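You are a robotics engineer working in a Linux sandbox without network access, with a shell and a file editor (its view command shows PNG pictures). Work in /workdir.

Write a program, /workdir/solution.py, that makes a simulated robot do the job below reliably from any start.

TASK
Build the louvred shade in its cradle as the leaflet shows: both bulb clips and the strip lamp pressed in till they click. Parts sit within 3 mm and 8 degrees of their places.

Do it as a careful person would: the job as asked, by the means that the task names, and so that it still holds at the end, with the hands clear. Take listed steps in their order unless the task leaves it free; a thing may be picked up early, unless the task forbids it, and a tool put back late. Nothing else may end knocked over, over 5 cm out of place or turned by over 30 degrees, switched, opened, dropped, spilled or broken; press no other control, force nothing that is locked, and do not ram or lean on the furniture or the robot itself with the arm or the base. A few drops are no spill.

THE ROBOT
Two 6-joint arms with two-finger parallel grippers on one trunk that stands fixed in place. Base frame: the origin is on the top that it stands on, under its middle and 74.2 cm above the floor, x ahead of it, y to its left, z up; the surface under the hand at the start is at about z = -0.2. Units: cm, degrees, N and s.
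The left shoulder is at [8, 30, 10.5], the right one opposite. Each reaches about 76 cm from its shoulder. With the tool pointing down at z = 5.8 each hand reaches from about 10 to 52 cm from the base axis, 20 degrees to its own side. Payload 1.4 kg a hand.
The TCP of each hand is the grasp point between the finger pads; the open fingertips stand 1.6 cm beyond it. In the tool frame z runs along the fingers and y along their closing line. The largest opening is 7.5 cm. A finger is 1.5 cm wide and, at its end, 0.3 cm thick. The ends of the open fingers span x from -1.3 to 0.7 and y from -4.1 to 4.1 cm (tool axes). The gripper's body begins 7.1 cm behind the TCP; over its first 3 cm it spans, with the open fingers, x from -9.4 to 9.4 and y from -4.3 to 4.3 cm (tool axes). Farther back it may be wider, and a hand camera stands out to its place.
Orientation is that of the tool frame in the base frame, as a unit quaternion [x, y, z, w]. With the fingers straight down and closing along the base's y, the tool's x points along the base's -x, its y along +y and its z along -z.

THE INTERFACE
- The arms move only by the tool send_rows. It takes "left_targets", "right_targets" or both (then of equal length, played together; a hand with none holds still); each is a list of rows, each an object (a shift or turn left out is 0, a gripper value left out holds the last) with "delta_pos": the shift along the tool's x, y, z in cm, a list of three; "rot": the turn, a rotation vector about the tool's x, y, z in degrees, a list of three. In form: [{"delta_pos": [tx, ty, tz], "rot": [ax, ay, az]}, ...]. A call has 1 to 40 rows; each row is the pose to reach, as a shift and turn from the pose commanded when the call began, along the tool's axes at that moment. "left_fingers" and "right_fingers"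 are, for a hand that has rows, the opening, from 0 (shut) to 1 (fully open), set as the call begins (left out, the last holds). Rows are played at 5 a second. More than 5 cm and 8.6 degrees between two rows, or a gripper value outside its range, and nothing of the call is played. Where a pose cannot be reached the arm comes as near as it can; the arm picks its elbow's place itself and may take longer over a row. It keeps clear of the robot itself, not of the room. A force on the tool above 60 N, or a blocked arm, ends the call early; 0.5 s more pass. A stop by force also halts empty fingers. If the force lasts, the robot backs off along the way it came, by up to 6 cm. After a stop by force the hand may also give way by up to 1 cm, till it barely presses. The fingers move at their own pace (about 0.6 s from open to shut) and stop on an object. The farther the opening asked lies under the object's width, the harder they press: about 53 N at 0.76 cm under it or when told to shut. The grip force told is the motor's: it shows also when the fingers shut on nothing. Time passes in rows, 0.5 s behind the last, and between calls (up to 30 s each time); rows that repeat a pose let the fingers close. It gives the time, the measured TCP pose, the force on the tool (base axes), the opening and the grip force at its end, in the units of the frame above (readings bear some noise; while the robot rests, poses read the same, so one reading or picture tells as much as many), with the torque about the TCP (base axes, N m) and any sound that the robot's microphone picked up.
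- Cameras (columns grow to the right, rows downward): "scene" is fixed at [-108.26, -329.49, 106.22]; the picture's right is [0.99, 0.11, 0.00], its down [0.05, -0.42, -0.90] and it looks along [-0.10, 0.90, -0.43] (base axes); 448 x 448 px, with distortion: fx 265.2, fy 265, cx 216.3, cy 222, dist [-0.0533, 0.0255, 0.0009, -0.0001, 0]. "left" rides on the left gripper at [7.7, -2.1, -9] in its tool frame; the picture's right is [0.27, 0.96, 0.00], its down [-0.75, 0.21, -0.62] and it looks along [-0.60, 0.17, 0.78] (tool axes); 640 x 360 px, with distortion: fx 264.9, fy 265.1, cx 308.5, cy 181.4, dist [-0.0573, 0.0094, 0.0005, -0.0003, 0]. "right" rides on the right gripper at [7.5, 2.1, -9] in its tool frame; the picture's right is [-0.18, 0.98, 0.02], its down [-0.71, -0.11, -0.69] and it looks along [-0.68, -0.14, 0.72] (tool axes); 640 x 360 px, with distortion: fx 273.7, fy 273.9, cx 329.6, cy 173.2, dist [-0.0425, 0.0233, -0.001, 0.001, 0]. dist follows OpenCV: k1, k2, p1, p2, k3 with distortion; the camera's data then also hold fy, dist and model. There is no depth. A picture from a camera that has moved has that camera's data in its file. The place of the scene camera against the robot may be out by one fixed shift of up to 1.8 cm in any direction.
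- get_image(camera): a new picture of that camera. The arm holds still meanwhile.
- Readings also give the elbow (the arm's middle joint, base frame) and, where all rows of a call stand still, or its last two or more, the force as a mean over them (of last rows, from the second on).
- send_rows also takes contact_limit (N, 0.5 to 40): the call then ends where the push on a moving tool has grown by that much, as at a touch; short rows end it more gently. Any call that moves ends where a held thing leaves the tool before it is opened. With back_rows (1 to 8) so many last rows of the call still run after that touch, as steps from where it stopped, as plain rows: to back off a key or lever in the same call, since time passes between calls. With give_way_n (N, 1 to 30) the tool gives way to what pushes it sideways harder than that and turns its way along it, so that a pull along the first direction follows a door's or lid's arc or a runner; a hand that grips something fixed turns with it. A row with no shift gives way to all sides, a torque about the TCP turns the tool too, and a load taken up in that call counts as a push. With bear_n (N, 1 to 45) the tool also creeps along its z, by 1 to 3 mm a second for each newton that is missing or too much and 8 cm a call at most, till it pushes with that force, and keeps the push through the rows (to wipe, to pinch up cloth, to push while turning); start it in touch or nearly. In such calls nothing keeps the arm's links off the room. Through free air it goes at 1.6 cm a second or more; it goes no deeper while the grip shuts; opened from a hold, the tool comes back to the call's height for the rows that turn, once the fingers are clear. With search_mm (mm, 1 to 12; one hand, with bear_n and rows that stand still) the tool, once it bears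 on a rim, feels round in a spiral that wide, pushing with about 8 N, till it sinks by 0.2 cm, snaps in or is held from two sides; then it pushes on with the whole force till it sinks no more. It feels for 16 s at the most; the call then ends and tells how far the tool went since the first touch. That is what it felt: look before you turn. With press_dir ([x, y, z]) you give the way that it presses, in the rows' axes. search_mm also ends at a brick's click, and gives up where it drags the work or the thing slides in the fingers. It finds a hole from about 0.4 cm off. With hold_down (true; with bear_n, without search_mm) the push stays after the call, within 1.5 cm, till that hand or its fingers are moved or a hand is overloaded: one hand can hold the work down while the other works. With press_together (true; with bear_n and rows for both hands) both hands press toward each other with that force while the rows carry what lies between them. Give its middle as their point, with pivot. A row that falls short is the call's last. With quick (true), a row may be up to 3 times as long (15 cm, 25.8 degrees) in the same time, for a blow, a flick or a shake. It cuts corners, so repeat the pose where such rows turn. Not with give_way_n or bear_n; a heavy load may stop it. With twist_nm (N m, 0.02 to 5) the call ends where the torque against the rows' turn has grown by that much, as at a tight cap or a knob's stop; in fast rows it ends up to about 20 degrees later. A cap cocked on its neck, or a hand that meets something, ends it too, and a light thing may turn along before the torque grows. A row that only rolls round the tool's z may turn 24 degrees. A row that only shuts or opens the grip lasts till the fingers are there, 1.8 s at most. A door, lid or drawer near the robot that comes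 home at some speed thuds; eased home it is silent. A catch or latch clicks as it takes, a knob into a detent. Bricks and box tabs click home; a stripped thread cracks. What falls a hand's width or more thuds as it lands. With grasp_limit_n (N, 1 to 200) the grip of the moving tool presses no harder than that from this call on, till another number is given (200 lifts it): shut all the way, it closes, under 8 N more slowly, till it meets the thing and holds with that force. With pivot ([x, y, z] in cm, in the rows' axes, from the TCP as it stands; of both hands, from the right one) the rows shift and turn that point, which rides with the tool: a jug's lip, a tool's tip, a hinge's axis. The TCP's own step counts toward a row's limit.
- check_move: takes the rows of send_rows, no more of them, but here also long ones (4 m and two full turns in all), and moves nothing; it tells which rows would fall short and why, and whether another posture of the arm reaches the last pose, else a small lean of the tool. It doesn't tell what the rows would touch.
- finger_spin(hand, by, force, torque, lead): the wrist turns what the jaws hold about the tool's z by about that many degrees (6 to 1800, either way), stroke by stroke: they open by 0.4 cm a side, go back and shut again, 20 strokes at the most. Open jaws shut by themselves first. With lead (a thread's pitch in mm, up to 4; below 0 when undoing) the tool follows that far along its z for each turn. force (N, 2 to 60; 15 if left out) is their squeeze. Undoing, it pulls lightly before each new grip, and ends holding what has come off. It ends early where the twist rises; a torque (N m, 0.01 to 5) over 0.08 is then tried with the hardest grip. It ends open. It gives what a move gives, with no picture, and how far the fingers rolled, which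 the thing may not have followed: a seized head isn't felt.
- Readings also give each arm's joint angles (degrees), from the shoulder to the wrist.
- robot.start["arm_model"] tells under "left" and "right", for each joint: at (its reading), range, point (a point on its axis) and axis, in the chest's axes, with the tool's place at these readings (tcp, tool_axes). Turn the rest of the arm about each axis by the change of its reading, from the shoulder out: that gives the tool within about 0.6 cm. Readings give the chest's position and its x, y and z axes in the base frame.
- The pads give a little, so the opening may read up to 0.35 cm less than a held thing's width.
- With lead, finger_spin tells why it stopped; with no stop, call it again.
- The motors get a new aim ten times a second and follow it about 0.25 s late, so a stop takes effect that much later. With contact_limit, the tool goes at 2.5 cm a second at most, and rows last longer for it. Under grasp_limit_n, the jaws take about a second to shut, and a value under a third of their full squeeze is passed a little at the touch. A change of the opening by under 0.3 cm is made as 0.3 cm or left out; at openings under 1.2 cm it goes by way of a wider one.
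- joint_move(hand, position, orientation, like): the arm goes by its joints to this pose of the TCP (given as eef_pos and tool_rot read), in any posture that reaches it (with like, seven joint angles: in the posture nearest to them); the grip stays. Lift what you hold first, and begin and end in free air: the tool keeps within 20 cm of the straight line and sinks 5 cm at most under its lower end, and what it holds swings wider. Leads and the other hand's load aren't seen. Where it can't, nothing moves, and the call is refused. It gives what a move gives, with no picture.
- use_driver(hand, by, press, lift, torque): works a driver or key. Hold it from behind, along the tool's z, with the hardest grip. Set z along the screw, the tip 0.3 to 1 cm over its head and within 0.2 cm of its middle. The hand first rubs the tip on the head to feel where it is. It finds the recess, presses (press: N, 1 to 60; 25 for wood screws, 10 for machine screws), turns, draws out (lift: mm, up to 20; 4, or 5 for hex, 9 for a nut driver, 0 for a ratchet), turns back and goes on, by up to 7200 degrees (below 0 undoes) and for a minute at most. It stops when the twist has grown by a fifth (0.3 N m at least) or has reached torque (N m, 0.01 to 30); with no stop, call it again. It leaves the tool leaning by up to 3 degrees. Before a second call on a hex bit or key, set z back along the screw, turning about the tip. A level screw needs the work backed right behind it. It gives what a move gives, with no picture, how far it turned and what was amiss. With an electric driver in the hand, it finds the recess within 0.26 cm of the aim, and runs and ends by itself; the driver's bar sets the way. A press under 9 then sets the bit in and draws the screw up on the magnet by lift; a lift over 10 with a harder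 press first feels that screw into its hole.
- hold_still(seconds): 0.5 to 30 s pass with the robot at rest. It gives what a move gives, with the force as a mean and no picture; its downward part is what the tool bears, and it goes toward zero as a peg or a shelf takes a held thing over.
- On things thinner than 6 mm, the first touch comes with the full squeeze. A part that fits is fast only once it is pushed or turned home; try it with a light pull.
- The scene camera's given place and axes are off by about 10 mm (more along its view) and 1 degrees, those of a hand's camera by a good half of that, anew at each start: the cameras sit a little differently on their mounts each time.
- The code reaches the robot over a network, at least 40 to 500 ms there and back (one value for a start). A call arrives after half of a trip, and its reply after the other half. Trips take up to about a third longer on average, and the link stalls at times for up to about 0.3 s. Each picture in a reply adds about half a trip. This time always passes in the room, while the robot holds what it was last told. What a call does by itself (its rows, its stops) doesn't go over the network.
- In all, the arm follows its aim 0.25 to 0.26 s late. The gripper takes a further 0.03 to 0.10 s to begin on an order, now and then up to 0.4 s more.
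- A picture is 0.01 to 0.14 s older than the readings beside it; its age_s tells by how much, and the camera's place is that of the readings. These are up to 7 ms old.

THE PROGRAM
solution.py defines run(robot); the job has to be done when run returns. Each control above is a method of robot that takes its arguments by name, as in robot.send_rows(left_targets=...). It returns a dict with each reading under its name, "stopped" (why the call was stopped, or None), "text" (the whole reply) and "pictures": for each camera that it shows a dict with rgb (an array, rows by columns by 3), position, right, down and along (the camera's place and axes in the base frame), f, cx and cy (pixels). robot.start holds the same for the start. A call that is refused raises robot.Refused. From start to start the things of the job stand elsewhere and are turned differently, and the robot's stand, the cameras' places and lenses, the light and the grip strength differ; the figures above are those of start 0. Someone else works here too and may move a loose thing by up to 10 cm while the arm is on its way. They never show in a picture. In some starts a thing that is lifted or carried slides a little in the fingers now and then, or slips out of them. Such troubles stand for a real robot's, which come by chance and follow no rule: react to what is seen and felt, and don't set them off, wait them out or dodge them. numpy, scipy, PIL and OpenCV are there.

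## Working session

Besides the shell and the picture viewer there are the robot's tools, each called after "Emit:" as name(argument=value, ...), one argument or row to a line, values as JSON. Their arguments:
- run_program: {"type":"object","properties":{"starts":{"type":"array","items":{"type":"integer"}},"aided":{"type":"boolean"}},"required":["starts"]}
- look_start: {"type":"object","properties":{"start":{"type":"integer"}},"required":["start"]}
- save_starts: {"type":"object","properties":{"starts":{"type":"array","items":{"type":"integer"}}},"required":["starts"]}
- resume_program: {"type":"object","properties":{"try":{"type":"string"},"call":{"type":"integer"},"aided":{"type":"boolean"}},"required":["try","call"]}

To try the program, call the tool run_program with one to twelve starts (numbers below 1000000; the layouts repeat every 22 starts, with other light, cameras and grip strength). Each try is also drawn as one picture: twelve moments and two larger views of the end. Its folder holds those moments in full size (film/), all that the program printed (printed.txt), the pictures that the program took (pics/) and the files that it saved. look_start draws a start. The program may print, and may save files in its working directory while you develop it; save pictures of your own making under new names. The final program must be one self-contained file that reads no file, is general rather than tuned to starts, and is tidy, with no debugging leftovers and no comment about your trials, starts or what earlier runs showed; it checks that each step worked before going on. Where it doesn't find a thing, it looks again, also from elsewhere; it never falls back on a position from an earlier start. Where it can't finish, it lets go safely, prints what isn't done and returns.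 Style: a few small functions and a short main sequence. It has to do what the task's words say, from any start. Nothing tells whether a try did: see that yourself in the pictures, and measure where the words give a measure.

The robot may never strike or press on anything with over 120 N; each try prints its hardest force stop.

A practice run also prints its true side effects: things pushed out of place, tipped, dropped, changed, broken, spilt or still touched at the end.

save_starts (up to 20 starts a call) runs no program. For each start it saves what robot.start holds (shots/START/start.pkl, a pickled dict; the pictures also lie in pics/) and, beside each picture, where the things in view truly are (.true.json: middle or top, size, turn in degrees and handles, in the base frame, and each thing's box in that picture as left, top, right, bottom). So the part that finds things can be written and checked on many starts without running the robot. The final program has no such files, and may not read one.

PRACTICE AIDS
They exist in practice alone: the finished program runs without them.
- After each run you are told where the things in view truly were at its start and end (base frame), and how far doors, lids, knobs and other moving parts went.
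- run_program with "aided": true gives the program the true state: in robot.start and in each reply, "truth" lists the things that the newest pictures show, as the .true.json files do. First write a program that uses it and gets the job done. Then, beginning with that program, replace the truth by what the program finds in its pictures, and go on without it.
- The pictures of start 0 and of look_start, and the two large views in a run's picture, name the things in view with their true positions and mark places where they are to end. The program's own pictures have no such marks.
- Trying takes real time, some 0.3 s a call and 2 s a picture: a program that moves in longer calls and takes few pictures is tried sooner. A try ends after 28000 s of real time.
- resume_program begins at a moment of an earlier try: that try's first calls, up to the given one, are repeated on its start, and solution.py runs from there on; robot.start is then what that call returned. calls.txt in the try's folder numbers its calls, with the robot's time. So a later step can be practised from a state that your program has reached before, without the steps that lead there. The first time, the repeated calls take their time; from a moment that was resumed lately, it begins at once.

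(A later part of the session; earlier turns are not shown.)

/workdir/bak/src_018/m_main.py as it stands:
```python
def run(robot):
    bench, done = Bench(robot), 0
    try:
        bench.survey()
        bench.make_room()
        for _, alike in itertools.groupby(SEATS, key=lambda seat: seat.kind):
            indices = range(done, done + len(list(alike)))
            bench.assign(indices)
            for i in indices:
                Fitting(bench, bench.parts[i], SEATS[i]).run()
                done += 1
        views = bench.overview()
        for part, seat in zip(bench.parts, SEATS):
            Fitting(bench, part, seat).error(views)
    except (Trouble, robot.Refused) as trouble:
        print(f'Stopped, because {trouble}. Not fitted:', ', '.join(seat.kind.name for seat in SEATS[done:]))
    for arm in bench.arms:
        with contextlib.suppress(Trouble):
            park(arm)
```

```bash
cd /workdir && cat src/l_job.py
```

```text
# ---------------------------------------------------------------- the job

SURVEY = [(10, -5, 105, 72, 0, 0), (22, -5, 105, 58, 15, 35), (55, 0, 100, 72, 0, 55), (45, -10, 118, 55, -15, 0),
          (35, 5, 95, 75, 20, -35), (75, 8, 88, 85, 38, -90), (55, 12, 84, 80, 30, -80), (35, 6, 90, 85, 38, -100),
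          (30, -18, 116, 85, 38, -90), (60, -18, 122, 80, 45, -90), (0, -20, 118, 85, -38, 90),
          (30, -15, 113, 85, -45, 90), (48, 10, 86, 85, -38, 80), (27, 14, 82, 78, -30, 105), (3, 8, 88, 85, -38, 90)]
FIXED = np.full(6, 0.001)
IN_HAND = np.array([[0.1, 0.05, 0.02, 0.7, 1.5, 0.7], [0.4, 0.05, 0.25, 1, 8, 1]])    # z along the line of sight
SEATED = np.array([0.1, 0.1, 0.05, 0.5, 0.3, 0.4])
TOLERANCE = 0.25

# x, z: a part's place in what carries it. clear, entry, release: the heights above that place at which it
# is clear of everything, has to be lined up, and is let go. dip: how far below the entry it is tried.
# play: the shifts and the turn that the entry allows. clicks: whether it snaps in.
Seat = collections.namedtuple('Seat', 'kind x z clear entry release dip play clicks')
SEATS = [Seat(TROUGH, 0, 1.03, 5, 2.6, 0, 0.8, (0.3, 0.3, 1.5), False),
         Seat(REFLECTOR, 0, 0.3, 6.5, 1.22, 0.75, 0.65, (0.15, 0.15, 0.7), False),
         *[Seat(CLIP, x, 0.4, 6.5, 1.12, 0, 0.8, (0.13, 0.13, 3), True) for x in (-PIN_X, PIN_X)],
         Seat(LAMP, 0, 2.35, 5.8, 1.55, 0, 0.9, (0.25, 0.25, 1.2), True),
         *[Seat(CHEEK, x, 0.4, 6.3, 1.2, 0, 0.85, (0.08, 0.15, 1), False) for x in (-CHEEK_X, CHEEK_X)],
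         *[Seat(LOUVRE, x, 3.9, 4, 1.2, 0, 0.85, (0.065, 0.15, 0.9), False) for x in LOUVRE_XS]]
# Moves that end in the seat: their cost in all, and the kind of goal and the plan of the first.
Way = collections.namedtuple('Way', 'cost stage plan')


def grid(xs, ys, step):
    return box(np.arange(*xs, step), np.arange(*ys, step), [0])


def other_than(goals, T, distance):
    """Those of the goals that lie farther than the distance from the pose T, where 1 cm counts as 4 degrees."""
    return [(cost, G) for cost, G in goals if np.linalg.norm((G - T) * [41, 41, 41, 4]) > distance]


def alike(things, *kinds):
    return [thing for thing in things if thing.kind in kinds]


class Bench:
    """The robot at its bench: what it knows, and how it finds things."""

    def __init__(self, robot):
        self.robot, self.world = robot, World()
        self.arms = [Arm(robot, self.world, side) for side in SIDES]
        self.arms[1].other, self.arms[0].other = self.arms
        self.cradle, self.rack, self.packet = (self.world.add(kind) for kind in (CRADLE, FULL_RACK, PACKET))
        self.parts = [self.world.add(seat.kind) for seat in SEATS]
        self.trough, self.packet.size = self.parts[0], 1
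        self.area, self.spots, self.fitted = grid((12, 56), (-50, 70), 4), None, []

    def fix(self, kind, T):
        body = self.world.add(kind)
        body.size = 1
        self.world.put(body, None, T, FIXED)
        return body

    def look_round(self):
        views = [View(side, self.robot.start['pictures'][side], self.world.postures) for side in SIDES]
        for arm in self.arms:
            arm.settle()
            arm.follow([arm.rest])
        for arm in self.arms:
            for i, q in enumerate(SURVEY):
                arm.follow([arm.mirror(q)], gap=FULL_GAP if i < 2 else 3 if i < 4 else 0)
                views.append(arm.look())
            arm.follow([arm.rest])
            arm.model = views[-1]
        return views

    def survey(self):
        """Calibrates the arms and finds the cradle, the room's limits and the parts."""
        world, views = self.world, self.look_round()
        points = calibrate(world, self.arms, views)
        easel = self.fix(EASEL, easel_pose(points, range(-180, 1), np.median(points, 0)))
        self.fix(FEET, np.eye(4))
        self.find_cradle(views)
        self.mark_out(easel, points)
        self.face_cradle()
        views = scan(self.arms, self.area, views, 10)
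        chart = self.chart(views, self.area, CRADLE)
        if not self.find(self.rack, views, chart):
            self.seek(self.rack)
        self.unpack_rack(views)
        for body in alike(self.parts, TROUGH, REFLECTOR, LAMP) + [self.packet]:
            self.find(body, views, chart)
        chart = self.chart(views, self.area, CLIP)
        for body in alike(self.parts, CLIP):
            if self.find(body, views, chart) < CERTAIN:
                with contextlib.suppress(Trouble):
                    self.seek(body)

    def chart(self, views, points, kind):
        border = kind.shape.radius / 2 + 3
        return Chart(self.world, views, points.min(0)[:2] - border, points.max(0)[:2] + border,
                     0.3 if kind.shape.radius > 8 else 0.17)

    def find(self, body, views, chart, least=FOUND, hints=()):
        world, spread = self.world, FLAT if body is self.rack else LOOSE
        guesses = chart.search(body.shape, body.kind.rests, (0.94, 1, 1.06) if body.size else [world.scale])
        found = choose(world, body, views, [(T, 1) for T in hints] + [guess[1:] for guess in guesses], spread, least, 7 + len(hints))
        if found and body in self.parts and lies_flat(world, body):
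            world.put(body, None, laid_flat(world, body, world.pose(body)), FLAT)
            world.fit(best_views(world, views, body, 7), [body])
        return found

    def find_cradle(self, views):
        """The cradle gives the kit's scale and the table's height."""
        world = self.world
        for _ in range(3):
            guesses = self.chart(views, self.area, CRADLE).search(CRADLE.shape, CRADLE.rests, (0.94, 0.98, 1.02, 1.06))
            world.x[0] = guesses[0][2]
            if choose(world, self.cradle, views, [guess[1:] for guess in guesses], FLAT, FOUND):
                return world.fit(views, [self.cradle])
            views += scan(self.arms, grid((20, 45), (-20, 36), 4), [], 6)
        raise Trouble('the cradle is not to be seen')

    def mark_out(self, easel, points):
        """Sets the bounds of the work, from the cradle and the leaflet behind it."""
        world, T = self.world, self.world.pose(self.cradle)
        T = T if T[:3, 1] @ world.pose(easel)[:3, 1] > 0 else T @ turn('z', 180)
        parallel = T[:3, 1] @ world.pose(easel)[:3, 1] > 0.99
        world.put(easel, None, easel_pose(points, untwist(T if parallel else world.pose(easel))[5:], T[:3, 3]), FIXED)
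        self.fix(WALL, T @ turn('z', 180) @ shift(x=54))
        area = apply(T, grid((-40, 41), (-30, 27), 4))
        reach = np.min([norm(area - arm.chain.base) for arm in self.arms], 0)
        outside = EASEL.shape.distances(apply(inv(world.pose(easel)), area)).min(1) > 0.5
        self.area, self.spots = area[(area[:, 0] > 9) & (reach < 56) & outside], apply(T, grid((-33, 22), (-21, 5), 3))
        log('cradle', untwist(T), world.scale, untwist(inv(T) @ world.pose(easel)))

    def face_cradle(self):
        """Turns the wrists in the arms' resting postures so that an idle camera sees the work from the side."""
        world = self.world
        points = apply(world.pose(self.cradle), box(range(-16, 17, 4), (-6, 0, 6), (2, 7, 12)))
        for arm in self.arms:
            options = [arm.mirror([*PARK[:3], 70, 0, roll]) for roll in range(-100, 101, 10)]
            cameras = world.base(arm.side) @ np.array([arm.chain.tool(q) for q in options]) @ world.mount(arm.side)
            arm.rest = options[np.sum(sightings(arm.model, arm.model.edges.free, cameras, points) ** 0.2, 1).argmax()]

    def unpack_rack(self, views):
        """Takes the plates to stand in the rack's slots, unless they are clearly seen to stick out of them."""
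        world = self.world
        self.rack.shape = RACK.shape
        for kind, xs in RACK_SLOTS.items():
            for part, x in zip(alike(self.parts, kind), xs):
                T = world.pose(self.rack) @ scaled(shift(x, 0, 0.41), world.scale)
                world.put(part, None, T, [0.1, 0.2, 0.05, 1, 3, 1], T)
        for part in alike(self.parts, *RACK_SLOTS):
            choose(world, part, views, [(world.pose(part) @ T, 1) for T in (np.eye(4), *slides(part))], LOOSE, CERTAIN)

    def make_room(self):
        """Moves aside the loose parts that the seated trough would hem in."""
        for part, seat in zip(self.parts, SEATS):
            fitting = Fitting(self, part, seat)
            if part.kind in (REFLECTOR, CLIP, LAMP) and not fitting.lost and fitting.is_hemmed_in():
                fitting.persist(aside=True)

    def fit(self, kind):
        """Fits the parts of one kind, each in the seat that suits it best."""
        options = [[Fitting(self, part, seat) for part in alike(self.parts, kind)] for seat in alike(SEATS, kind)]
        efforts = [[fitting.effort() ** 2 for fitting in row] for row in options]
        for i, j in zip(*linear_sum_assignment(efforts)):
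            options[i][j].run()
            self.fitted.append(options[i][j])

    def inspect(self):
        """Looks the shade over and refits any plate that later work has disturbed."""
        views = self.overview()
        for fitting in [fitting for fitting in self.fitted if fitting.error(views) > TOLERANCE]:
            self.fitted.remove(fitting)
            if fitting.is_seated() or fitting.part.kind in RACK_SLOTS and fitting.run():
                self.fitted.append(fitting)

    def withdraw(self):
        for arm in self.arms:
            with contextlib.suppress(Trouble, self.robot.Refused):
                park(arm)

    def overview(self):
        points = apply(self.world.pose(self.cradle), grid((-14, 15), (-4, 5), 4) + [0, 0, 4])
        return scan(self.arms, points, [], 4)

    def seek(self, part, radii=(11, 20)):
        """Looks for a part within the radii of where it was, then all over the bench, for the likeliest thing."""
        world, regions, hints, views = self.world, [(self.area, FOUND)], [], []
        if part.home is not None:
            hints, middle = [world.pose(part) @ T for T in (np.eye(4), *slides(part))], world.middle(part) * [1, 1, 0]
            regions[:0] = [(middle + grid((-r, r + 1), (-r, r + 1), r / 3), CERTAIN) for r in radii]
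        part.parent = part.home = None
        for points, least in regions:
            views = scan(self.arms, points, views, 8 if least > FOUND else 20)
            if views and self.find(part, views, self.chart(views, points, part.kind), least, hints):
                return
        raise Trouble(f'the {part.kind.name} is not to be seen')


class Fitting:
    """Brings one part to its seat, whatever state it is in."""

    def __init__(self, bench, part, seat):
        self.bench, self.world, self.arms, self.part, self.seat = bench, bench.world, bench.arms, part, seat
        self.base = bench.cradle if part is bench.trough else bench.trough
        self.twin, self.plan, self.lost, self.balked = np.eye(4), None, part.home is None, False
        self.random, self.searches, self.stops = np.random.default_rng(0), 0, []

    @property
    def arm(self):
        return self.plan.arm

    def place(self, height=0., offset=np.zeros(6)):
        """The part's pose at a height above its seat."""
        at = shift(self.seat.x, 0, self.seat.z + height)
        return self.world.pose(self.base) @ scaled(at, self.world.scale) @ twist(offset) @ self.twin

    def miss(self):
        """The part's shift and turn from its seat, along the trough's axes."""
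        return untwist(self.twin @ inv(self.place()) @ self.world.pose(self.part) @ inv(self.twin))

    def tool_for(self, T):
        return T @ inv(self.world.pose(self.part)) @ self.arm.tool

    def run(self):
        """Fits the part. If that fails, it is set down."""
        if not self.persist():
            if self.part.parent in SIDES:
                self.persist(aside=True)
            raise Trouble(f'the {self.part.kind.name} would not go in')
        return True

    def persist(self, aside=False):
        """Tries again and again to fit the part, or only to move it aside. Tells whether it worked."""
        for arm in self.arms:
            arm.snags.clear()
        for _ in range(14):
            try:
                if self.advance(aside) or aside:
                    return True
            except (Trouble, self.bench.robot.Refused) as trouble:
                print(f'{self.part.kind.name}: {trouble}')
                log_trouble(trouble)
                self.recover()
        return False

    def recover(self):
        """Notes where it went wrong, and gets a hand that has lost or missed the part clear of it."""
        for arm in self.arms:
            arm.snags.append(arm.tool)
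        if self.part.parent in SIDES and not self.holds():
            self.let_go(None)
            self.lost = True

    def holds(self):
        width = self.plan.grip.width
        return self.arm.squeeze > 10 and max(width / 3, width - 0.7) < self.arm.gap < width + 0.15

    def advance(self, aside):
        """Takes the part and either fits it or sets it down for a better grip. Tells whether it is fitted."""
        if self.lost:
            self.searches += 1    # every third goes all over the bench, lest a look-alike nearby hold the work up
            self.bench.seek(self.part, (11, 20) if self.searches % 3 else ())
            self.lost = self.balked = False
        if self.part.parent not in SIDES:
            self.decide(aside)
            self.pick()
        if not self.decide(aside or self.balked, self.plan):
            self.set_down(self.plan.goal)
            return False
        self.insert()
        self.let_go(self.base)
        if not self.is_seated():
            raise Trouble('it is not in its seat')
        return True

    def goals(self, stage):
        """Where the part may go, as (cost, pose): into its seat (stage 0), upright on the table (1), or any way up (2)."""
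        kind = self.part.kind
        if stage == 0:
            return [(40 * abs(twin[2, 1]), self.place(self.seat.release) @ inv(self.twin) @ twin) for twin in kind.twins]
        rests = [(0, rest) for rest in kind.rests[:3 if kind is CLIP else 1]]
        if kind is CLIP and stage == 1:
            rests = [(lean ** 2 / 30, lying(kind.shape, turn('y', lean))) for lean in (-25, -20, -10, 0, 10, 20, 25)]
        goals = resting_places(self.arms, self.part, self.bench.spots, rests)
        for T in self.stops:
            goals = other_than(goals, T, 15)
        return goals

    def effort(self):
        if self.lost:
            return 0
        plan = best_plan(self.arms, self.part, self.world.pose(self.part), self.goals(0), self.seat.clear)
        return plan.cost if plan else 150 + norm(self.miss()[:3])

    def way_from(self, T, stages, held=None):
        """The shortest way that brings the part from the pose T to its seat; or None."""
        for stage in range(stages):
            goals, ways = self.goals(stage), []
            for _ in range(8):
                plan = goals and best_plan(self.arms, self.part, T, goals, 3 if stage else self.seat.clear, held)
                if not plan:
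                    break
                if stage == 0:
                    return Way(plan.cost, 0, plan)
                rest = self.way_from(laid_flat(self.world, self.part, plan.goal), stage)
                ways += [Way(plan.cost + rest.cost, stage, plan)] if rest else []
                if rest and rest.cost < 36 * (rest.stage + 1):
                    break
                goals = other_than(goals, plan.goal, 50)
            if ways:
                return min(ways, key=lambda way: way.cost)

    def way_aside(self, held=None):
        goals = self.goals(2)
        plan = goals and best_plan(self.arms, self.part, self.world.pose(self.part), goals, 3, held)
        return plan and Way(plan.cost, 2, plan)

    def is_hemmed_in(self):
        """Whether it is much easier to move the part aside now than to take it once the trough is seated."""
        world, T, start = self.world, self.world.pose(self.part), self.world.save()
        if apart(self.part.shape, (inv(world.pose(self.bench.cradle)) @ T)[None], CRADLE.shape, 6)[0] > 5:
            return False
        world.put(self.base, None, Fitting(self.bench, self.base, SEATS[0]).place(), FIXED)
        later = self.way_from(T, 3)
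        world.restore(start)
        cost = later.plan.cost if later else np.inf
        now = cost > 45 and self.way_aside()
        log('hemmed', self.part.kind.name, cost, now and now.cost)
        return now and now.cost < cost - 20

    def decide(self, aside, held=None):
        """Makes a plan. Tells whether it leads straight to the seat."""
        way = not aside and self.way_from(self.world.pose(self.part), 3, held) or self.way_aside(held)
        if not way:
            self.lost = not held
            raise Trouble('there is no way to move it')
        _, stage, self.plan = way
        if stage == 0:
            self.twin = self.twin @ inv(self.place(self.seat.release)) @ self.plan.goal
        log('plan', stage, self.arm.side, self.plan.cost, self.plan.opening, untwist(self.plan.goal), f'cpu {_tm.process_time():.0f}') if not held or stage else 0
        return stage == 0

    def sight(self):
        """Looks where the part lies. Tells whether it may be there: it is seen, or hidden, or in a deep shadow."""
        world, part, view = self.world, self.part, self.arm.look()
        spread = FLAT if lies_flat(world, part) else LOOSE / 2
        return (is_hidden(world, view, part) or track(world, [view], part, (spread, 2 * spread))
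                or tint(world, [view], part)[1] < 0.45)

    def lose(self, how):
        self.lost = True
        raise Trouble(how)

    def pick(self):
        world, arm, part, grip = self.world, self.arm, self.part, self.plan.grip
        park(arm.other)
        log_planned = world.pose(part) @ grip.pose
        travel(arm, arm.solve(approach(world.pose(part) @ grip.pose))[0], self.plan.opening)
        if not self.sight():
            self.lose('it is not where it was')
        log('seen', untwist(inv(log_planned) @ world.pose(part) @ grip.pose))
        arm.glide(approach(world.pose(part) @ grip.pose, 2))
        self.sight()
        T = world.pose(part) @ grip.pose
        with contextlib.suppress(Trouble):
            arm.glide(approach(T, 1.4), T, free=False)
            if norm(arm.tool[:3, 3] - T[:3, 3]) > 0.35:
                arm.glide(T, free=False)
            arm.grip(0)
        slip = untwist(inv(T) @ arm.tool)
        log('grip', slip, arm.gap, grip.width)
        world.put(part, arm.side, arm.tool @ inv(grip.pose @ twist(slip * [1, 0, 1, 0, 1, 0])), FIXED)
        if not self.holds():
            raise Trouble('the fingers missed it')
        arm.expect_load(1)
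        arm.clicks = 0
        arm.glide(shift(z=3) @ arm.tool)
        log('load', arm.lag[-1])
        if arm.tool[2, 3] < T[2, 3] + 1:
            self.let_go(None)
            self.lose('it is stuck')
        self.watch()

    def watch(self, beside=()):
        """Looks how the part sits in the fingers and, with the other hand too, where the things beside it are."""
        log_before = inv(self.arm.tool) @ self.world.pose(self.part)
        if not self.holds():
            raise Trouble('it has slipped out')
        views = [self.arm.look(), *([self.arm.other.look()] if beside else [])]
        track(self.world, views, self.part, IN_HAND, self.arm.tool @ shift(z=0.7) @ turn('y', -33), beside)
        log('in hand', untwist(inv(self.arm.tool) @ self.world.pose(self.part) @ inv(log_before)), *([self.miss(), log_truth(self)] if beside else []))
        if beside and self.world.support(views, self.base) < 0.1:
            raise Trouble(f'the {self.base.kind.name} is not in its place')

    def set_down(self, T):
        arm = self.arm
        self.stops.append(T)
        travel(arm, arm.solve(self.tool_for(shift(z=2.5) @ T))[0])
        self.watch()
        arm.glide(self.tool_for(shift(z=0.8) @ T))
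        arm.glide(self.tool_for(T), push=1, free=False)
        self.let_go(None)
        self.world.put(self.part, None, laid_flat(self.world, self.part, self.world.pose(self.part)), FLAT)
        self.lost = not self.sight() or self.balked

    def let_go(self, parent):
        self.world.put(self.part, parent, self.world.pose(self.part), SEATED)
        self.arm.release(0.55 if self.seat.release and parent else 1.1)

    def insert(self):
        arm, seat, beside = self.arm, self.seat, list({self.base, self.bench.cradle})
        travel(arm, arm.solve(self.tool_for(self.place(seat.clear)))[0])
        if self.base is self.bench.trough:
            self.world.loosen(self.base, SEATED, self.world.pose(self.base))
        self.watch(beside)
        arm.glide(self.tool_for(self.place(seat.clear - 1)), self.tool_for(self.place(seat.entry + 0.6)))
        for attempt in range(10):
            arm.relax()
            self.watch(beside)
            offset = np.zeros(6)
            offset[[0, 1, 5]] = self.random.uniform(-1, 1, 3) * seat.play * min(attempt / 3, 1.8)
            if self.peck(offset) and self.lower(min(0.4 + 0.15 * attempt, 0.95)):
                return
            arm.glide(self.tool_for(self.place(seat.entry + 0.6)))
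        self.balked = seat.kind not in RACK_SLOTS    # a plate cannot be set down for a fresh grip
        raise Trouble('it does not go in')

    def peck(self, offset):
        """Lines the part up with the wrist alone, then dips it with the shoulder alone. Tells whether it went in."""
        arm, seat = self.arm, self.seat
        weight = 1 / np.array([*seat.play[:2], 0.05, 4, 4, seat.play[2]])
        for trial in range(12):
            motions, need = self.motions(self.place(seat.entry, offset) @ inv(self.twin))
            left = need - motions[:, 1] * need[2] / motions[2, 1]
            if norm((left * weight)[[0, 1, 5]]) < 0.35 + trial / 30:
                break
            step = np.zeros(6)
            step[3:] = np.linalg.lstsq(motions[:, [1, 3, 4, 5]] * weight[:, None], need * weight, rcond=None)[0][1:]
            matters = abs(step) * norm(motions.T * weight)
            arm.nudge(np.clip(step, -3, 3) * (matters > min(0.2, 0.9 * matters.max())))
        log('lined', trial, left, self.miss()[2])
        arm.nudge(np.eye(6)[1] * (need[2] - seat.dip) / motions[2, 1])
        log('peck', self.miss(), log_truth(self))
        return self.miss()[2] < seat.entry * self.world.scale - seat.dip / 2

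    def motions(self, goal):
        """How the joints move the part, and how it has to move to the goal: at the height at which it enters."""
        level = shift(z=self.world.scale * (RIM - self.seat.z - self.seat.entry) * (self.part.kind in RACK_SLOTS))
        frame = inv(self.world.base(self.arm.side)) @ goal @ level
        motions = np.kron(np.eye(2), frame[:3, :3].T) @ self.arm.chain.screws(self.arm.q, frame[:3, 3])
        return motions, -untwist(inv(goal @ level) @ self.world.pose(self.part) @ inv(self.twin) @ level)

    def lower(self, leeway):
        """Lowers the part that has entered, and presses it if it has to click. Tells whether it is home."""
        arm, seat = self.arm, self.seat
        with contextlib.suppress(Trouble):
            T = self.place(seat.release, self.miss() * [0.5, 0.5, 0, 0, 0, 1])
            arm.glide(self.tool_for(T), push=0 if seat.release else 3, free=False)
            log('down', self.miss(), log_truth(self))
            for push in range(8, 50, 8):
                if seat.clicks and not arm.clicks:
                    arm.play([arm.aim_for(arm.solve(self.tool_for(self.place()))[0], np.zeros(6), push)] * 3)
                    log('press', push, self.miss(), log_truth(self))
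        return arm.clicks if seat.clicks else norm(self.miss()[1:3] - [0, seat.release]) < leeway

    def is_seated(self):
        """Looks whether the part has stayed in its seat: from where the hands are, and if in doubt from several sides."""
        if self.seat.clicks or self.error([arm.look() for arm in self.arms]) < TOLERANCE / 2:
            return True
        error = self.error(self.bench.overview())
        self.lost = error > 1
        return error < TOLERANCE

    def error(self, views):
        """How far the part is seen from its place, beyond what its seat allows. It is taken to be where it is seen."""
        world, part, plate = self.world, self.part, self.part.kind in RACK_SLOTS
        world.put(part, self.base, self.place(), FIXED)
        start, results = world.save(), []
        for spread, blurs in ((SEATED + plate * np.array([0, 0.2, 0.15, 1, 3, 0]), FINE), (LOOSE + 0.5, COARSE)):
            world.restore(start)
            world.loosen(self.base, SEATED * (self.base is self.bench.trough), world.pose(self.base))
            world.loosen(part, spread, world.pose(part))
            world.fit(views, [part, self.base], blurs)
            results.append((world.support(views, part) * 0.7 ** len(results), world.save()))
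        support, state = max(results, key=lambda r: r[0])
        world.restore(state)
        off = apply(inv(self.place()), world.middle(part)) - part.shape.middle * world.scale
        log('check', part.kind.name, len(views), np.array([r[0] for r in results]), self.twin[:3, :3] @ off, log_truth(self))
        error = norm(np.maximum(abs(off) - ([0.1, 0, 0] if plate else 0.15), 0)) if support > 0.15 else np.inf
        if error < TOLERANCE and part is not self.bench.trough:
            world.put(part, self.base, self.place(), FIXED)
        return error
```

```bash
cd /workdir && grep -n "" runs/022_start19/printed.txt | grep -n -i "louvre" | head -20; wc -l runs/022_start19/printed.txt; cat dev/l; cat dev/q | head -30
```

```text
4:4:louvre: it does not go in
5:5:louvre: it does not go in
6:6:louvre: it does not go in
7:7:louvre: it does not go in
8:8:louvre: it does not go in
9 runs/022_start19/printed.txt
#!/bin/bash
# l run from to [grep -v pattern]
awk -v a=$2 -v b=$3 '$1>=a && $1<=b' /workdir/runs/$1/log.txt | grep -v "head pan" | grep -Ev "${4:-XXXX}" | uniq | head -${5:-60} | cut -c1-170 | sed 's/-0\.00/0/g; s/0\.00/0/g; s/-0\.0\b/0/g; s/\b0\.0\b/0/g; s/\b0\./\./g; s/ \[\]//; s/\[0 0 0 0 0 0\]/=/'
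#!/bin/bash
for r in "$@"; do printf "%s" "${r##*/}"; awk '/===/{on=($4=="louvre"); k=0} /plan 0/{s=substr($4,1,1); gsub(/\]/,"",$12); tw=($12>0)?"+":"-"} / peck /{k++; gsub(/[][]|T\(|\)/,""); px=$3; pw=$8} / down /&&on{gsub(/[][]|T\(|\)/,""); printf " | %s%s n%d x%s w%s", s,tw,k,px,pw}' $r/log.txt | sed 's/-\?0\.00/0/g; s/\b0\././g; s/\([xw]\)0\./\1./g'; echo; done
```

```bash
cd /workdir && cat src/g_arm.py src/i_find.py src/m_main.py
```

```text
# ---------------------------------------------------------------- driving the soft joints

# Why joints trail their aims: the friction and the bias of each (degrees), friction per unit of torque,
# the share of the arm's weight that the motors misjudge, and the load in the hand (N).
LAG_MEAN = np.r_[0.4, 0.25, 0.3, 0.7, 0.68, 0.8, [0] * 6, 0.195, -0.045, 0]
LAG_SPREAD = np.r_[[0.12] * 6, [0.1] * 6, 0.04, 0.03, 0]
LAG_DRIFT = np.r_[[0.01] * 6, [0.025] * 6, 0, 0, 0]
FULL_GAP = 7.5
PARK = (-10, -25, 120, 78, 0, 0)


def approach(T, distance=4.):
    """The tool pose, above and behind T, from which the hand looks at a grip and goes in."""
    return shift(z=distance / 2) @ T @ shift(z=-distance / 2)


def rigid(position, axes):
    return pose(position, Rotation.from_matrix(np.transpose(axes)).as_matrix())


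class Arm:
    """Moves one arm through true joint angles, aiming ahead by what friction, load and misreading take."""

    def __init__(self, robot, world, side):
        self.robot, self.world, self.side, self.chain = robot, world, side, world.chains[side]
        self.aim = self.chain.read(robot.start)
        self.lag, self.lag_doubt = LAG_MEAN.copy(), np.diag(LAG_SPREAD ** 2)
        self.white, self.clicks, self.other, self.model, self.rest = 1, 0, None, None, self.mirror(PARK)
        self.snags, self.barred = [], []    # tool poses where things went wrong, and aims that the robot declined
        self.take_in(robot.start)
        picture = robot.start['pictures'][side]
        camera = rigid(picture['position'], [picture[axis] for axis in ('right', 'down', 'along')])
        world.mounts[side] = inv(self.chain.tool(self.aim)) @ camera

    def take_in(self, reply):
        self.reply, self.reading, self.gap = reply, self.chain.read(reply), reply[self.side + '_finger_gap']
        if reply.get('stopped'):
            self.aim = self.reading
        self.squeeze = reply[self.side + '_grip_force']
        self.torque = self.chain.weight(self.reading) - STIFFNESS * (self.aim - self.reading)
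        self.clicks += len(re.findall('snap|click', ' '.join(re.findall('heard:.*', reply['text']))))
        self.world.note({**self.world.postures, self.side: (self.reading, self.torque, self.gap)})

    @property
    def q(self):
        return self.reading + self.world.misreading(self.side, self.torque)

    @property
    def tool(self):
        return self.world.pose(self.side)

    @property
    def held(self):
        return next((body for body in self.world.bodies if body.parent == self.side), None)

    def mirror(self, q):
        """The right arm's joint angles q, for this arm."""
        return np.array(q, float) * [self.chain.sign, 1, 1, 1, self.chain.sign, self.chain.sign]

    def solve(self, T):
        """Joint angles for tool poses, and the degrees that they keep off the limits; below 0 where the tool leans."""
        error = self.world.misreading(self.side, 0)
        q, lean = self.chain.solve(inv(self.world.base(self.side)) @ T, error)
        room = np.minimum(q - error - LOWEST, HIGHEST + error - q).min(-1)
        barred = np.any([room < -1] + [abs(q - error - aim).max(-1) < 7 for aim in self.barred], 0)
        return q, np.where(barred, -99, np.where(lean > 0, -lean, np.maximum(room, 0)))

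    def trailing(self, q, way, push=0):
        """How far each joint (rows) trails its aim per unit of each cause, when it slides in the sense `way`."""
        weight = self.chain.weight(q)
        lever = np.degrees(self.chain.screws(q, self.chain.tool(q)[:3, 3])[2]) / 100
        torques = np.c_[way * abs(weight + (push - self.lag[-1]) * lever), weight, lever]
        return np.c_[np.diag(way), np.eye(6), torques / STIFFNESS[:, None]]

    def aim_for(self, q, way, push=0):
        """What to command so that the joints slide to q in the sense `way`, bearing down with push (N)."""
        causes = self.trailing(q, way, push)
        lead = causes @ self.lag - causes[:, -1] * push
        aim = q - self.world.misreading(self.side, STIFFNESS * (causes[:, -2] - lead)) + lead
        return np.clip(aim, LOWEST - 1.5, HIGHEST + 1.5)

    def learn(self, way):
        causes = self.trailing(self.q, way)
        miss = self.aim - self.reading - causes @ self.lag
        noise = np.where(abs(way) == 1, 0.12 ** 2 + miss ** 2 / 4, 1e6)
        gain = np.linalg.solve(causes @ self.lag_doubt @ causes.T + np.diag(noise), causes @ self.lag_doubt).T
        self.lag = self.lag + gain @ miss
        self.lag_doubt = self.lag_doubt - gain @ causes @ self.lag_doubt + np.diag(LAG_DRIFT ** 2)

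    def expect_load(self, newtons):
        self.lag[-1], self.lag_doubt[-1], self.lag_doubt[:, -1] = newtons, 0, 0
        self.lag_doubt[-1, -1] = newtons

    def follow(self, path, push=0, gap=None, free=True):
        """Passes through the joint angles of path, eases to a halt and bears down with push."""
        path, way, aims = [self.q, *path], np.zeros(6), []
        while abs(path[-1] - path[-2]).max() > 1.5:
            step = path[-1] - path[-2]
            path.insert(-1, path[-1] - step * min(0.35, 7 / abs(step).max()))
        for last, q in zip(path, path[1:]):
            way = np.clip(way + (q - last) / 0.06, -1, 1)
            aims += [self.aim_for(at, way) for at in ([q] if aims else [last, q])]
        self.play(aims + [self.aim_for(q, way, push)] * 2, gap)
        if free:
            self.learn(way)

    def glide(self, *poses, **how):
        """Moves the tool along straight lines through the poses, slowing down towards each."""
        line = [self.tool]
        for T in poses:
            start, move = line[-1], untwist(inv(line[-1]) @ T)
            shares = np.sin(np.linspace(0, np.pi / 2, int(norm(move[:3]) + norm(move[3:]) / 5) + 3)[1:])
            line += [start @ twist(move * share) for share in shares]
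        path, room = self.solve(np.array(line[1:]))
        if room[-1] < -20:
            raise Trouble('the place is out of reach')
        self.follow(path, **how)

    def nudge(self, step):
        """Turns some joints a little and slackens them again. Friction keeps the others exactly where they are."""
        way = np.sign(step)
        slack = self.aim_for(self.q, way) - self.aim_for(self.q, 0 * way) - 0.1 * way
        self.play([self.aim + slack + share * step for share in (0, 0.5, 0.8, 1, 1, 1)] + [self.aim + step])

    def relax(self):
        self.follow([self.q], free=False)

    def grip(self, gap):
        self.play([self.aim] * 4, gap)

    def release(self, by):
        """Opens the fingers by that much and draws them back. Where they spread against walls, they ease off first."""
        self.expect_load(0)
        wide = min(self.gap + by, FULL_GAP - 0.1)
        for _ in range(4):
            with contextlib.suppress(Trouble):
                self.relax()
                self.grip(wide)
                if self.gap < wide - 0.12:
                    self.grip(self.gap - 0.3)
            if self.squeeze < 1:
                break
            with contextlib.suppress(Trouble):
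                self.glide(shift(z=0.25) @ self.tool, free=False)
        self.back_off()

    def back_off(self):
        away = approach(self.tool)
        for _ in range(3):
            with contextlib.suppress(Trouble):
                return self.glide(away, free=False)

    def play(self, aims, gap=None):
        """Sends the aims as rows. It is trouble if the robot stops the call."""
        steps = [self.aim]
        for aim in aims:
            count = int(np.abs(aim - steps[-1]).max() / 7) + 1
            while not self.fits_rows(np.linspace(steps[-1], aim, count + 1)):
                count += 1 + count // 4
            steps += list(np.linspace(steps[-1], aim, count + 1)[1:])
        fingers = {} if gap is None else {self.side + '_fingers': float(np.clip(gap / FULL_GAP, 0, 1))}
        for i in range(1, len(steps), 40):
            back = inv(self.chain.tool(self.aim))
            moves = [untwist(back @ self.chain.tool(q)).tolist() for q in steps[i:i + 40]]
            rows = [{'delta_pos': move[:3], 'rot': move[3:]} for move in moves]
            reply = self.robot.send_rows(**{self.side + '_targets': rows}, **fingers)
            self.aim = steps[i:i + 40][-1]
            self.take_in(reply)
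            if reply['stopped']:
                self.other.take_in(reply)
                raise Trouble(reply['stopped'])
            if 'out of reach' in reply['text']:
                self.settle()
                if abs(self.aim - steps[-1]).max() > 3:
                    self.barred.append(steps[-1])
                    raise Trouble('the arm fell short')

    def fits_rows(self, aims):
        poses = [self.chain.tool(q) for q in aims]
        moves = [inv(a) @ b for a, b in zip(poses, poses[1:])]
        return all(norm(T[:3, 3]) < 4.5 and np.trace(T) > 2 + 2 * np.cos(np.radians(8.2)) for T in moves)

    def settle(self):
        """Rows are relative to the last command, so this gives the arm a known one: where it stands."""
        self.aim = np.clip(self.reading, LOWEST, HIGHEST)
        T = self.chain.tool(self.aim)
        self.take_in(self.robot.joint_move(
            hand=self.side, position=T[:3, 3].tolist(), orientation=Rotation.from_matrix(T[:3, :3]).as_quat().tolist(),
            like=self.reply[self.side + '_joint angles']))

    def look(self):
        picture = self.robot.get_image(camera=self.side)['pictures'][self.side]
        return View(self.side, picture, self.world.postures, self.white)


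# ---------------------------------------------------------------- finding things

DIRECTIONS, LEVEL = 12, 0.4
FOUND = 0.27    # the likeness from which a thing counts as seen
SEEN = 0.2    # the same, where it is expected
CERTAIN = 0.38    # and from which a search ends
FLAT = np.array([0.4, 0.4, 0.01, 0.03, 0.03, 3])    # doubt about a thing that lies flat, and about any other
LOOSE = np.array([0.4, 0.4, 0.15, 1.5, 1.5, 4])
Edges = collections.namedtuple('Edges', 'rays ahead clear free lit')


def edges_of(world, view):
    """The picture's edges: rays to them and to a pixel along them, their clearness, and masks of what can be seen."""
    if not view.edges:
        gx, gy = (cv2.Sobel(view.colour, cv2.CV_16S, *d) for d in ((1, 0), (0, 1)))
        free = beside_hand(world, view, 5)
        v, u = np.nonzero(cv2.Canny(gx, gy, 16 * view.grain, 24 * view.grain, L2gradient=True) & free)
        slopes = np.stack([gx[v, u], gy[v, u]], -1) / 8
        slope = slopes[np.arange(len(u)), norm(slopes).argmax(1)]
        uv = np.c_[u, v].astype(float)
        clear = norm(slope) ** 2 / (norm(slope) ** 2 + (3 * view.grain) ** 2)
        view.edges = Edges(view.rays(uv), view.rays(uv + unit(slope)[:, ::-1] * [1, -1]), clear, free, free * view.light)
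    return view.edges


class Chart:
    """The level edges that many views agree on, by height, direction and place above a patch of table."""

    def __init__(self, world, views, low, high, cell):
        self.low, self.cell, self.maps = np.array(low), cell, {}
        self.cells = tuple(np.ceil((np.array(high) - low) / cell).astype(int))
        self.cameras, columns = [], []
        for view in views:
            edges, C = edges_of(world, view), world.pose(view)
            a, b = edges.rays @ C[:3, :3].T, edges.ahead @ C[:3, :3].T
            steep = a[:, 2] < -0.35
            lean, run = -a[steep, :2] / a[steep, 2:], (a[:, :2] / a[:, 2:] - b[:, :2] / b[:, 2:])[steep]
            direction = np.round(np.arctan2(run[:, 1], run[:, 0]) * DIRECTIONS / np.pi) % DIRECTIONS
            weight = (edges.clear * a[:, 2] ** 2)[steep] * norm(run)
            columns.append(np.c_[np.tile(C[:3, 3], (len(lean), 1)), lean, direction, weight])
            self.cameras.append((view, C))
        self.edges = np.vstack(columns).astype(np.float32)

    def cover(self, z):
        """How well each place at that height is seen."""
        coarse = np.array(self.cells) // 6 + 1
        xy = self.low + (np.moveaxis(np.indices(coarse), 0, -1) + 0.5) * self.cell * self.cells / coarse
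        points, total = np.dstack([xy, np.full(coarse, z)]), 0
        for view, C in self.cameras:
            local = apply(inv(C), points)
            total += sample(view.edges.lit, view.pixels(local)) * view.shows(local) * ((C[2, 3] - z) / norm(local)) ** 2
        return cv2.resize(total.astype(np.float32), self.cells[::-1])

    def level(self, index):
        if index not in self.maps:
            drop = self.edges[:, 2] - index * LEVEL
            at = np.round((self.edges[:, :2] + self.edges[:, 3:5] * drop[:, None] - self.low) / self.cell).astype(int)
            on = np.all((at >= 0) & (at < self.cells), 1)
            flat = np.ravel_multi_index((self.edges[on, 5].astype(int), *at[on].T), (DIRECTIONS, *self.cells))
            lines = np.bincount(flat, self.edges[on, 6] * drop[on] / self.cell, DIRECTIONS * np.prod(self.cells))
            lines = lines.reshape(-1, *self.cells).astype(np.float32) / (self.cover(index * LEVEL) + 0.7)
            lines += 0.5 * (np.roll(lines, 1, 0) + np.roll(lines, -1, 0))
            ridges = [np.minimum(cv2.GaussianBlur(m, (0, 0), 0.8), 0.4) - cv2.GaussianBlur(m, (0, 0), 3) for m in lines]
            self.maps[index] = np.int8(np.clip(np.round(250 * np.array(ridges)), -127, 127))
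        return self.maps[index]

    def scores(self, points, tangents):
        """How well edge points fit when shifted to each place."""
        at = np.round(points / [self.cell, self.cell, LEVEL]).astype(int)
        direction = np.round(np.arctan2(tangents[:, 1], tangents[:, 0]) * DIRECTIONS / np.pi).astype(int) % DIRECTIONS
        pad, (w, h) = abs(at[:, :2]).max(), self.cells
        total = np.zeros((w + 2 * pad, h + 2 * pad), np.int16)
        for (x, y, z), d in zip(at, direction):
            total[pad - x:pad - x + w, pad - y:pad - y + h] += self.level(z)[d]
        return total[pad:pad + w, pad:pad + h] / np.float32(90 * len(at))

    def search(self, shape, rests, scales):
        """The best fits of a shape that lies in one of the rests, as (score, pose, scale), best first."""
        best, which, tried = np.zeros(self.cells, np.float32), np.zeros(self.cells, int), []
        for rest in rests:
            points, tangents = level_edges(shape, rest)
            step = min(15, 130 * self.cell / norm(points[:, :2]).max())
            span = 180 if abs(rest[2, 2]) > 0.999 else 360
            for scale, yaw in itertools.product(scales, np.arange(0, span, step)):
                T = turn('z', yaw)
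                score = self.scores(apply(T, points) * scale, apply(T, tangents))
                which[score > best] = len(tried)
                best = np.maximum(best, score)
                tried.append((T @ pose(rest[:3, 3] * scale, rest[:3, :3]), scale))
        peaks = np.argwhere((best == cv2.dilate(best, np.ones((7, 7)))) & (best > 0.04))
        return [(best[x, y], shift(*(self.low + self.cell * np.array([x, y]))) @ tried[which[x, y]][0],
                 tried[which[x, y]][1]) for x, y in peaks[np.argsort(-best[tuple(peaks.T)])[:400]]]


def level_edges(shape, rest):
    """A sample of the level edge points of a lying shape, each as likely as it is to be seen from above."""
    seen = []
    for eye in apply(inv(rest), np.vstack([circle(0, 0, 33, 8, 3), circle(0, 0, 33, 20, 7)])):
        i = shape.facing(eye)
        i = i[abs(shape.tangents[i] @ rest[2, :3]) < 0.45]
        seen.append(i[~shape.hides(eye, shape.points[i], -0.02)])
    i = np.sort(np.concatenate(seen))
    i = i[np.linspace(0, len(i) - 1, min(160, len(i) // 15)).astype(int)]
    return apply(rest, shape.points[i]), shape.tangents[i] @ rest[:3, :3].T


def unhidden(world, view, body, points):
    """Which of the body's points no other thing hides."""
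    return world.in_sight(view, points, solids=[solid for solid in world.solids() if solid is not body])


def tint(world, views, body):
    """How warm (red against blue) the body's place looks, and how light against the rest of the pictures."""
    shape, colours = body.shape, [np.zeros((0, 3))]
    blend = np.random.default_rng(0).dirichlet(np.full(len(shape.solids[0]), 0.3), 25)
    points = apply(world.pose(body), blend @ shape.solids[0] * world.size(body))
    for view in views:
        seen = points[unhidden(world, view, body, points)]
        if len(seen):
            colours.append(sample(view.rgb, view.pixels(apply(inv(world.pose(view)), seen))) / view.grey)
    colours = np.vstack(colours)
    if len(colours) < 8:
        return 0, 0
    return np.median((colours[:, 0] - colours[:, 2]) / (colours.sum(1) + 0.05)), np.percentile(colours.mean(1), 70)


def clashes(world, body):
    """Whether the body lies inside another, well inside a keep-off zone, or where another of its kind is."""
    skin, middle = apply(world.sized_pose(body), body.shape.skin), world.middle(body)
    for other in set(world.located()) - {body}:
        points = apply(np.linalg.inv(world.sized_pose(other)), middle[None] if other.kind is FEET else skin)
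        if (other.shape.clearance(points, 0) < (-0.35 if len(other.shape.points) else -1.5)
                or other.kind is body.kind and norm(world.middle(other) - middle) < 1.5):
            return True
    return middle[0] < 4


def best_views(world, views, body, count):
    points, worth = apply(world.sized_pose(body), body.shape.skin[::len(body.shape.skin) // 20]), {}
    for view in views:
        local = apply(inv(world.pose(view)), points)
        light = sample(view.light, view.pixels(local))
        worth[view] = np.mean(unhidden(world, view, body, points) * light) ** 2 / norm(local).mean()
    return sorted((view for view in views if worth[view]), key=worth.get)[-count:]


def likeness(world, views, body):
    """The support of the body's edges; nothing if its colour is wrong or it lies inside something."""
    kind, (warmth, lightness) = body.kind, tint(world, views, body)
    if (not kind.warmth[0] < warmth < kind.warmth[1] or not kind.lightness[0] < lightness < kind.lightness[1]
            or clashes(world, body)):
        return 0
    support = world.support(views, body)    # any straight edge suits a long thing's side, so its ends count more
    return (support + 2 * world.support(views, body, ends=True)) / 3 if body.shape.radius > 4 else support


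def choose(world, body, views, guesses, spread, least, tries=8):
    """Fits the body from each plausible guess (pose, scale). Keeps the best, and gives its likeness, if that exceeds least."""
    start, results = world.save(), []
    for T, scale in guesses:
        world.restore(start)
        body.size = scale if body.size else None
        world.put(body, None, T, spread)
        near = not clashes(world, body) and best_views(world, views, body, 7)
        if near and likeness(world, near, body):
            world.fit(near, [body])
            results.append((likeness(world, near, body), world.save()))
            if len(results) == tries:
                break
    score, state = max(results, key=lambda r: r[0], default=(0, start))
    log_found(world, body, score, least, state)
    world.restore(state if score > least else start)
    return score * (score > least)


def laid_flat(world, body, T):
    """The pose in which the body would come to rest on the table from the pose T."""
    rest = max(body.kind.rests, key=lambda R: R[2, :3] @ T[2, :3])
    x, y, _ = apply(T, body.shape.middle * world.size(body))
    return shift(x, y) @ turn('z', untwist(T @ inv(rest))[5]) @ scaled(rest, world.size(body))


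def lies_flat(world, body):
    off = untwist(inv(laid_flat(world, body, world.pose(body))) @ world.pose(body))
    return body.kind is not LAMP and norm(off[:3]) < 0.35 and np.radians(norm(off[3:])) * body.shape.radius < 0.5


def is_hidden(world, view, body):
    return unhidden(world, view, body, apply(world.sized_pose(body), body.shape.skin)).mean() < 0.9 / body.shape.radius


def slides(body):
    """Shifts along the body's length, which only its ends give away."""
    return [pose(d * body.shape.axis) for d in (-0.8, 0.8, -1.6, 1.6, -2.4, 2.4) if body.shape.radius > 4]


def track(world, views, body, spreads, frame=None, beside=()):
    """Refits a body and those beside it to fresh views. Tells whether the body is seen.

    It is taken to have moved, by the small or the large spread or along its length, only if that fits clearly better.
    """
    start, results, (small, large) = world.save(), [], spreads
    showing = [view for view in views if not is_hidden(world, view, body)] or views[:1]
    guesses = [(0, np.eye(4), 0 * small, FINE), (0.04, np.eye(4), small, FINE), (0.08, np.eye(4), large, COARSE)]
    for doubt, slide, spread, blurs in guesses + [(0.1, slide, large, COARSE[1:]) for slide in slides(body)]:
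        if len(results) >= len(guesses) and max(score for score, _ in results) > CERTAIN + 0.05:
            break
        world.restore(start)
        world.move(body, slide)
        world.loosen(body, spread, frame)
        world.fit(views, [body, *beside] if results or body.parent not in SIDES else beside, blurs)
        support = np.mean([world.support([view], body) for view in showing])
        for view in views:
            world.adopt(view)
        results.append((support - doubt, world.save()))
    score, state = max(results, key=lambda r: r[0])
    world.restore(state if score > SEEN else results[0][1] if beside else start)
    log_view(world, views, body, beside, [r[0] for r in results], start)
    return score > SEEN


def run(robot):
    bench = Bench(robot)
    try:
        bench.survey()
        bench.make_room()
        for kind in (TROUGH, REFLECTOR, CLIP, LAMP, CHEEK, LOUVRE):
            bench.fit(kind)
        bench.inspect()
    except (Trouble, robot.Refused) as trouble:
        print(f'Stopped, because {trouble}.')
    bench.withdraw()
    left = [part.kind.name for part in bench.parts if all(part is not fitting.part for fitting in bench.fitted)]
    print('Not fitted: ' + ', '.join(left) if left else 'The shade is built.')
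```

```bash
cd /workdir && grep -n "===" runs/022_start19/log.txt | cut -c1-100; cat runs/022_start19/printed.txt | cut -c1-200
```

```text
39:101 === 0 trough cpu 55
56:127 === 1 reflector cpu 59
73:159 === 2 clip cpu 61
107:205 === 3 clip cpu 63
181:328 === 4 lamp cpu 75
201:354 === 5 cheek cpu 77
230:404 === 6 cheek cpu 85
247:432 === 7 louvre cpu 88
264:457 === 8 louvre cpu 91
283:496 === 9 louvre cpu 96
clip: there is no way to move it
clip: the arm fell short
clip: the fingers missed it
louvre: it does not go in
louvre: it does not go in
louvre: it does not go in
louvre: it does not go in
louvre: it does not go in
too many troubles
```

```bash
cd /workdir && dev/l 022_start19 432 600 "XXXX" 90
```

```text
432 check cheek 2 [.39 .27] [.01 -.01 -.10] T(.01 .01 .16 y0 t0)
432 === 7 louvre cpu 88
432 plan 0 right 25.85 2.20 [37.68 4.11 5.17 .1 -.2 93.4] cpu 88
434   view louvre [.29 .26 .23] .23
434 seen [.01 -.01 0 .6 -.3 0]
436   view louvre [.32 .27 .25] .24
438 grip [.05 -.04 .06 .1 .2 -.1] .11 .20
439 load .37
440   view louvre [.26 .26 .21] .20
440 in hand =
443   view louvre [.41 .41 .37] .35 [.40 .56 .38] [.43 .50 .28]
443 in hand = [-.51 -.12 4.33 .8 .9 .3] T(-.58 -.12 4.32 y0 t1)
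447   view louvre [.40 .48 .42] [.56 .55 .29] [.45 .48 .27]
447 in hand [-.10 0 -.04 .4 1.3 -.1] [.04 -.07 1.65 -1.6 -.6 .1] T(-.06 -.03 1.63 y0 t1)
450 lined 3 [-.02 -.03 0 1.7 1.0 .1] 1.68
451 peck [-.04 -.06 .74 -2.1 -1.4 0] T(-.06 .08 .73 y0 t2)
452 down [-.03 -.18 .08 -.4 .2 0] T(-.06 -.02 -.07 y0 t0)
457 check louvre 2 [.48 .33] [.13 .05 -.09] T(-.06 -.12 .03 y0 t0)
457 === 8 louvre cpu 91
457 plan 0 right 23.60 2.20 [37.86 1.00 5.08 .3 .2 93.7] cpu 91
459   view louvre [.36 .32 .22] .27
459 seen [-.01 -.14 0 -3.0 .7 .5]
461   view louvre [.28 .24 .24] .24
463 grip [.09 .11 -.05 -.2 -.1 -.2] .11 .20
464 load .73
465   view louvre [.38 .39 .37] .32
465 in hand [.01 -.02 .01 .5 .6 .1]
468   view louvre [.29 .35 .29] .25 [.32 .39 .41] [.35 .44 .20]
468 in hand [.02 -.01 0 .1 -1.5 0] [-.20 -.14 3.98 1.2 -.2 .2] T(-.30 -.27 4.03 y0 t2)
472   view louvre [.37 .35 .31] .27 [.28 .42 .41] [.48 .45 .21]
472 in hand = [-.05 -.07 1.93 -.1 -.1 .1] T(-.09 -.07 1.93 y0 t1)
478 lined 6 [0 .02 0 .2 1.0 -.1] 1.91
479 peck [.01 -.05 .49 -1.0 -1.5 .1] T(.02 .02 .53 y0 t1)
480 down [.02 -.15 .06 -.1 .1 .3] T(.02 -.08 .13 y0 t1)
485 check louvre 2 [.40 .20] [.06 -.10 -.16] T(-.09 -.05 .02 y0 t0)
485 scan 4 [1.93 2.23 3.37]
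496 check louvre 4 [.51 .36] [.01 -.06 .08] T(-.08 -.06 .03 y0 t0)
496 === 9 louvre cpu 96
496 plan 0 right 21.18 2.20 [37.96 -2.22 5.05 0 .2 -86.3] cpu 96
498   view louvre [.27 .31 .28] .26
498 seen [-.15 .07 -.02 2.3 .4 .1]
500   view louvre [.16 .22 .18] .17
502 grip [.07 .32 -.01 -.5 0 .3] .11 .20
503 load .79
504   view louvre [.24 .25 .35] .32
504 in hand [.38 -.01 -.39 5.5 6.8 -.4]
507   view louvre [.23 .28 .29] .30! [.37 .50 .41] [.34 .49 .23]
507 in hand [-.24 -.06 .54 0 -6.2 -.9] [-.19 .47 3.84 6.8 .1 .5] T(-.40 .26 3.94 y1 t10)
511   view louvre [.35 .34 .30] .28 [.27 .36 .41] [.45 .44 .23]
511 in hand [0 0 .01 0 0 0] [-.11 .02 2.01 .3 0 .1] T(-.31 -.03 2.04 y0 t6)
515 lined 4 [-.03 -.01 0 .7 .6 0] 2.01
516 peck [-.09 -.08 1.19 -.7 -.6 .2] T(-.30 -.02 1.24 y0 t5)
520   view louvre [.33 .34 .27] .27 [.29 .39 .42] [.45 .45 .22]
520 in hand [-.04 0 -.09 1.1 -.4 .1] [-.06 .02 1.80 .4 -1.0 -.1] T(-.31 -.03 1.74 y0 t6)
525 lined 5 [-.01 .07 0 .2 1.5 0] 1.80
526 peck [-.02 -.05 1.32 -.2 -1.5 .3] T(-.30 -.02 1.24 y1 t5)
530   view louvre [.38 .37 .30] .30 [.33 .39 .42] [.45 .44 .23]
530 in hand = [.06 -.05 1.84 .2 -.2 0] T(-.21 -.13 1.84 y0 t7)
534 lined 4 [.03 .01 0 .3 .4 .1] 1.87
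535 peck [-.05 .06 1.29 -.2 -.3 0] T(-.20 -.03 1.24 y0 t6)
539   view louvre [.34 .29 .26] .24 [.31 .38 .40] [.38 .45 .22]
539 in hand = [-.11 .09 2.11 .3 .3 .2] T(-.30 .07 2.04 y1 t7)
543 lined 4 [.02 -.02 0 .6 .6 0] 2.10
544 peck [-.05 .03 1.29 -.5 -.6 -.8] T(-.20 .07 1.14 y-1 t6)
548   view louvre [.37 .35 .27] .30 [.33 .37 .42] [.43 .45 .23]
548 in hand = [0 .12 1.86 .2 -.1 -.4] T(-.20 .07 1.84 y0 t7)
552 lined 4 [0 -.02 0 1.0 .5 .1] 1.89
553 peck [-.11 -.09 1.28 -.6 -.3 .6] T(-.20 -.03 1.14 y1 t7)
557   view louvre [.38 .37 .32] .31 [.32 .37 .41] [.44 .45 .23]
557 in hand = [-.02 .07 1.85 .1 0 0] T(-.20 .07 1.84 y0 t7)
558 lined 1 [.01 .02 0 .4 .2 .1] 1.86
559 peck [-.21 .07 1.30 -.4 -.1 .2] T(-.30 -.03 1.24 y0 t7)
563   view louvre [.36 .35 .31] .31 [.33 .38 .40] [.41 .44 .23]
563 in hand = [.03 -.03 1.78 -.1 -.1 .1] T(-.21 -.13 1.74 y0 t7)
565 lined 2 [.01 0 0 .7 .4 -.1] 1.78
566 peck [-.14 -.08 1.26 -.6 -.3 -1.3] T(-.31 -.13 1.14 y-1 t7)
570   view louvre [.37 .35 .27] .30 [.33 .38 .42] [.40 .44 .22]
570 in hand = [.03 -.05 1.83 -.1 0 0] T(-.21 -.13 1.84 y0 t7)
575 lined 5 [0 .01 0 .2 .3 -.2] 1.84
576 peck [-.15 .08 1.26 -.2 -.2 .7] T(-.30 -.03 1.24 y1 t7)
580   view louvre [.36 .35 .28] .27 [.31 .37 .41] [.40 .44 .24]
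580 in hand = [.09 .01 1.91 .1 -.1 -.3] T(-.11 -.14 1.94 y0 t7)
586 lined 6 [-.01 -.02 0 .6 .3 .1] 1.92
587 peck [.01 0 1.26 -.5 -.2 1.5] T(-.21 -.13 1.14 y2 t7)
591   view louvre [.33 .37 .27] .32 [.33 .37 .42] [.46 .44 .23]
591 in hand [-.03 0 -.07 .4 -.2 0] [.01 0 1.87 -.1 -.4 .1] T(-.21 -.13 1.84 y0 t7)
593 lined 2 [0 -.02 0 .3 1.1 -.1] 1.85
594 peck [.14 .17 1.29 -.1 -1.1 .7] T(-.10 .06 1.14 y1 t6)
595 TROUBLE it does not go in
598   view louvre [.23 .42 .39] .37 [.30 .41 .43] [.54 .44 .22]
```

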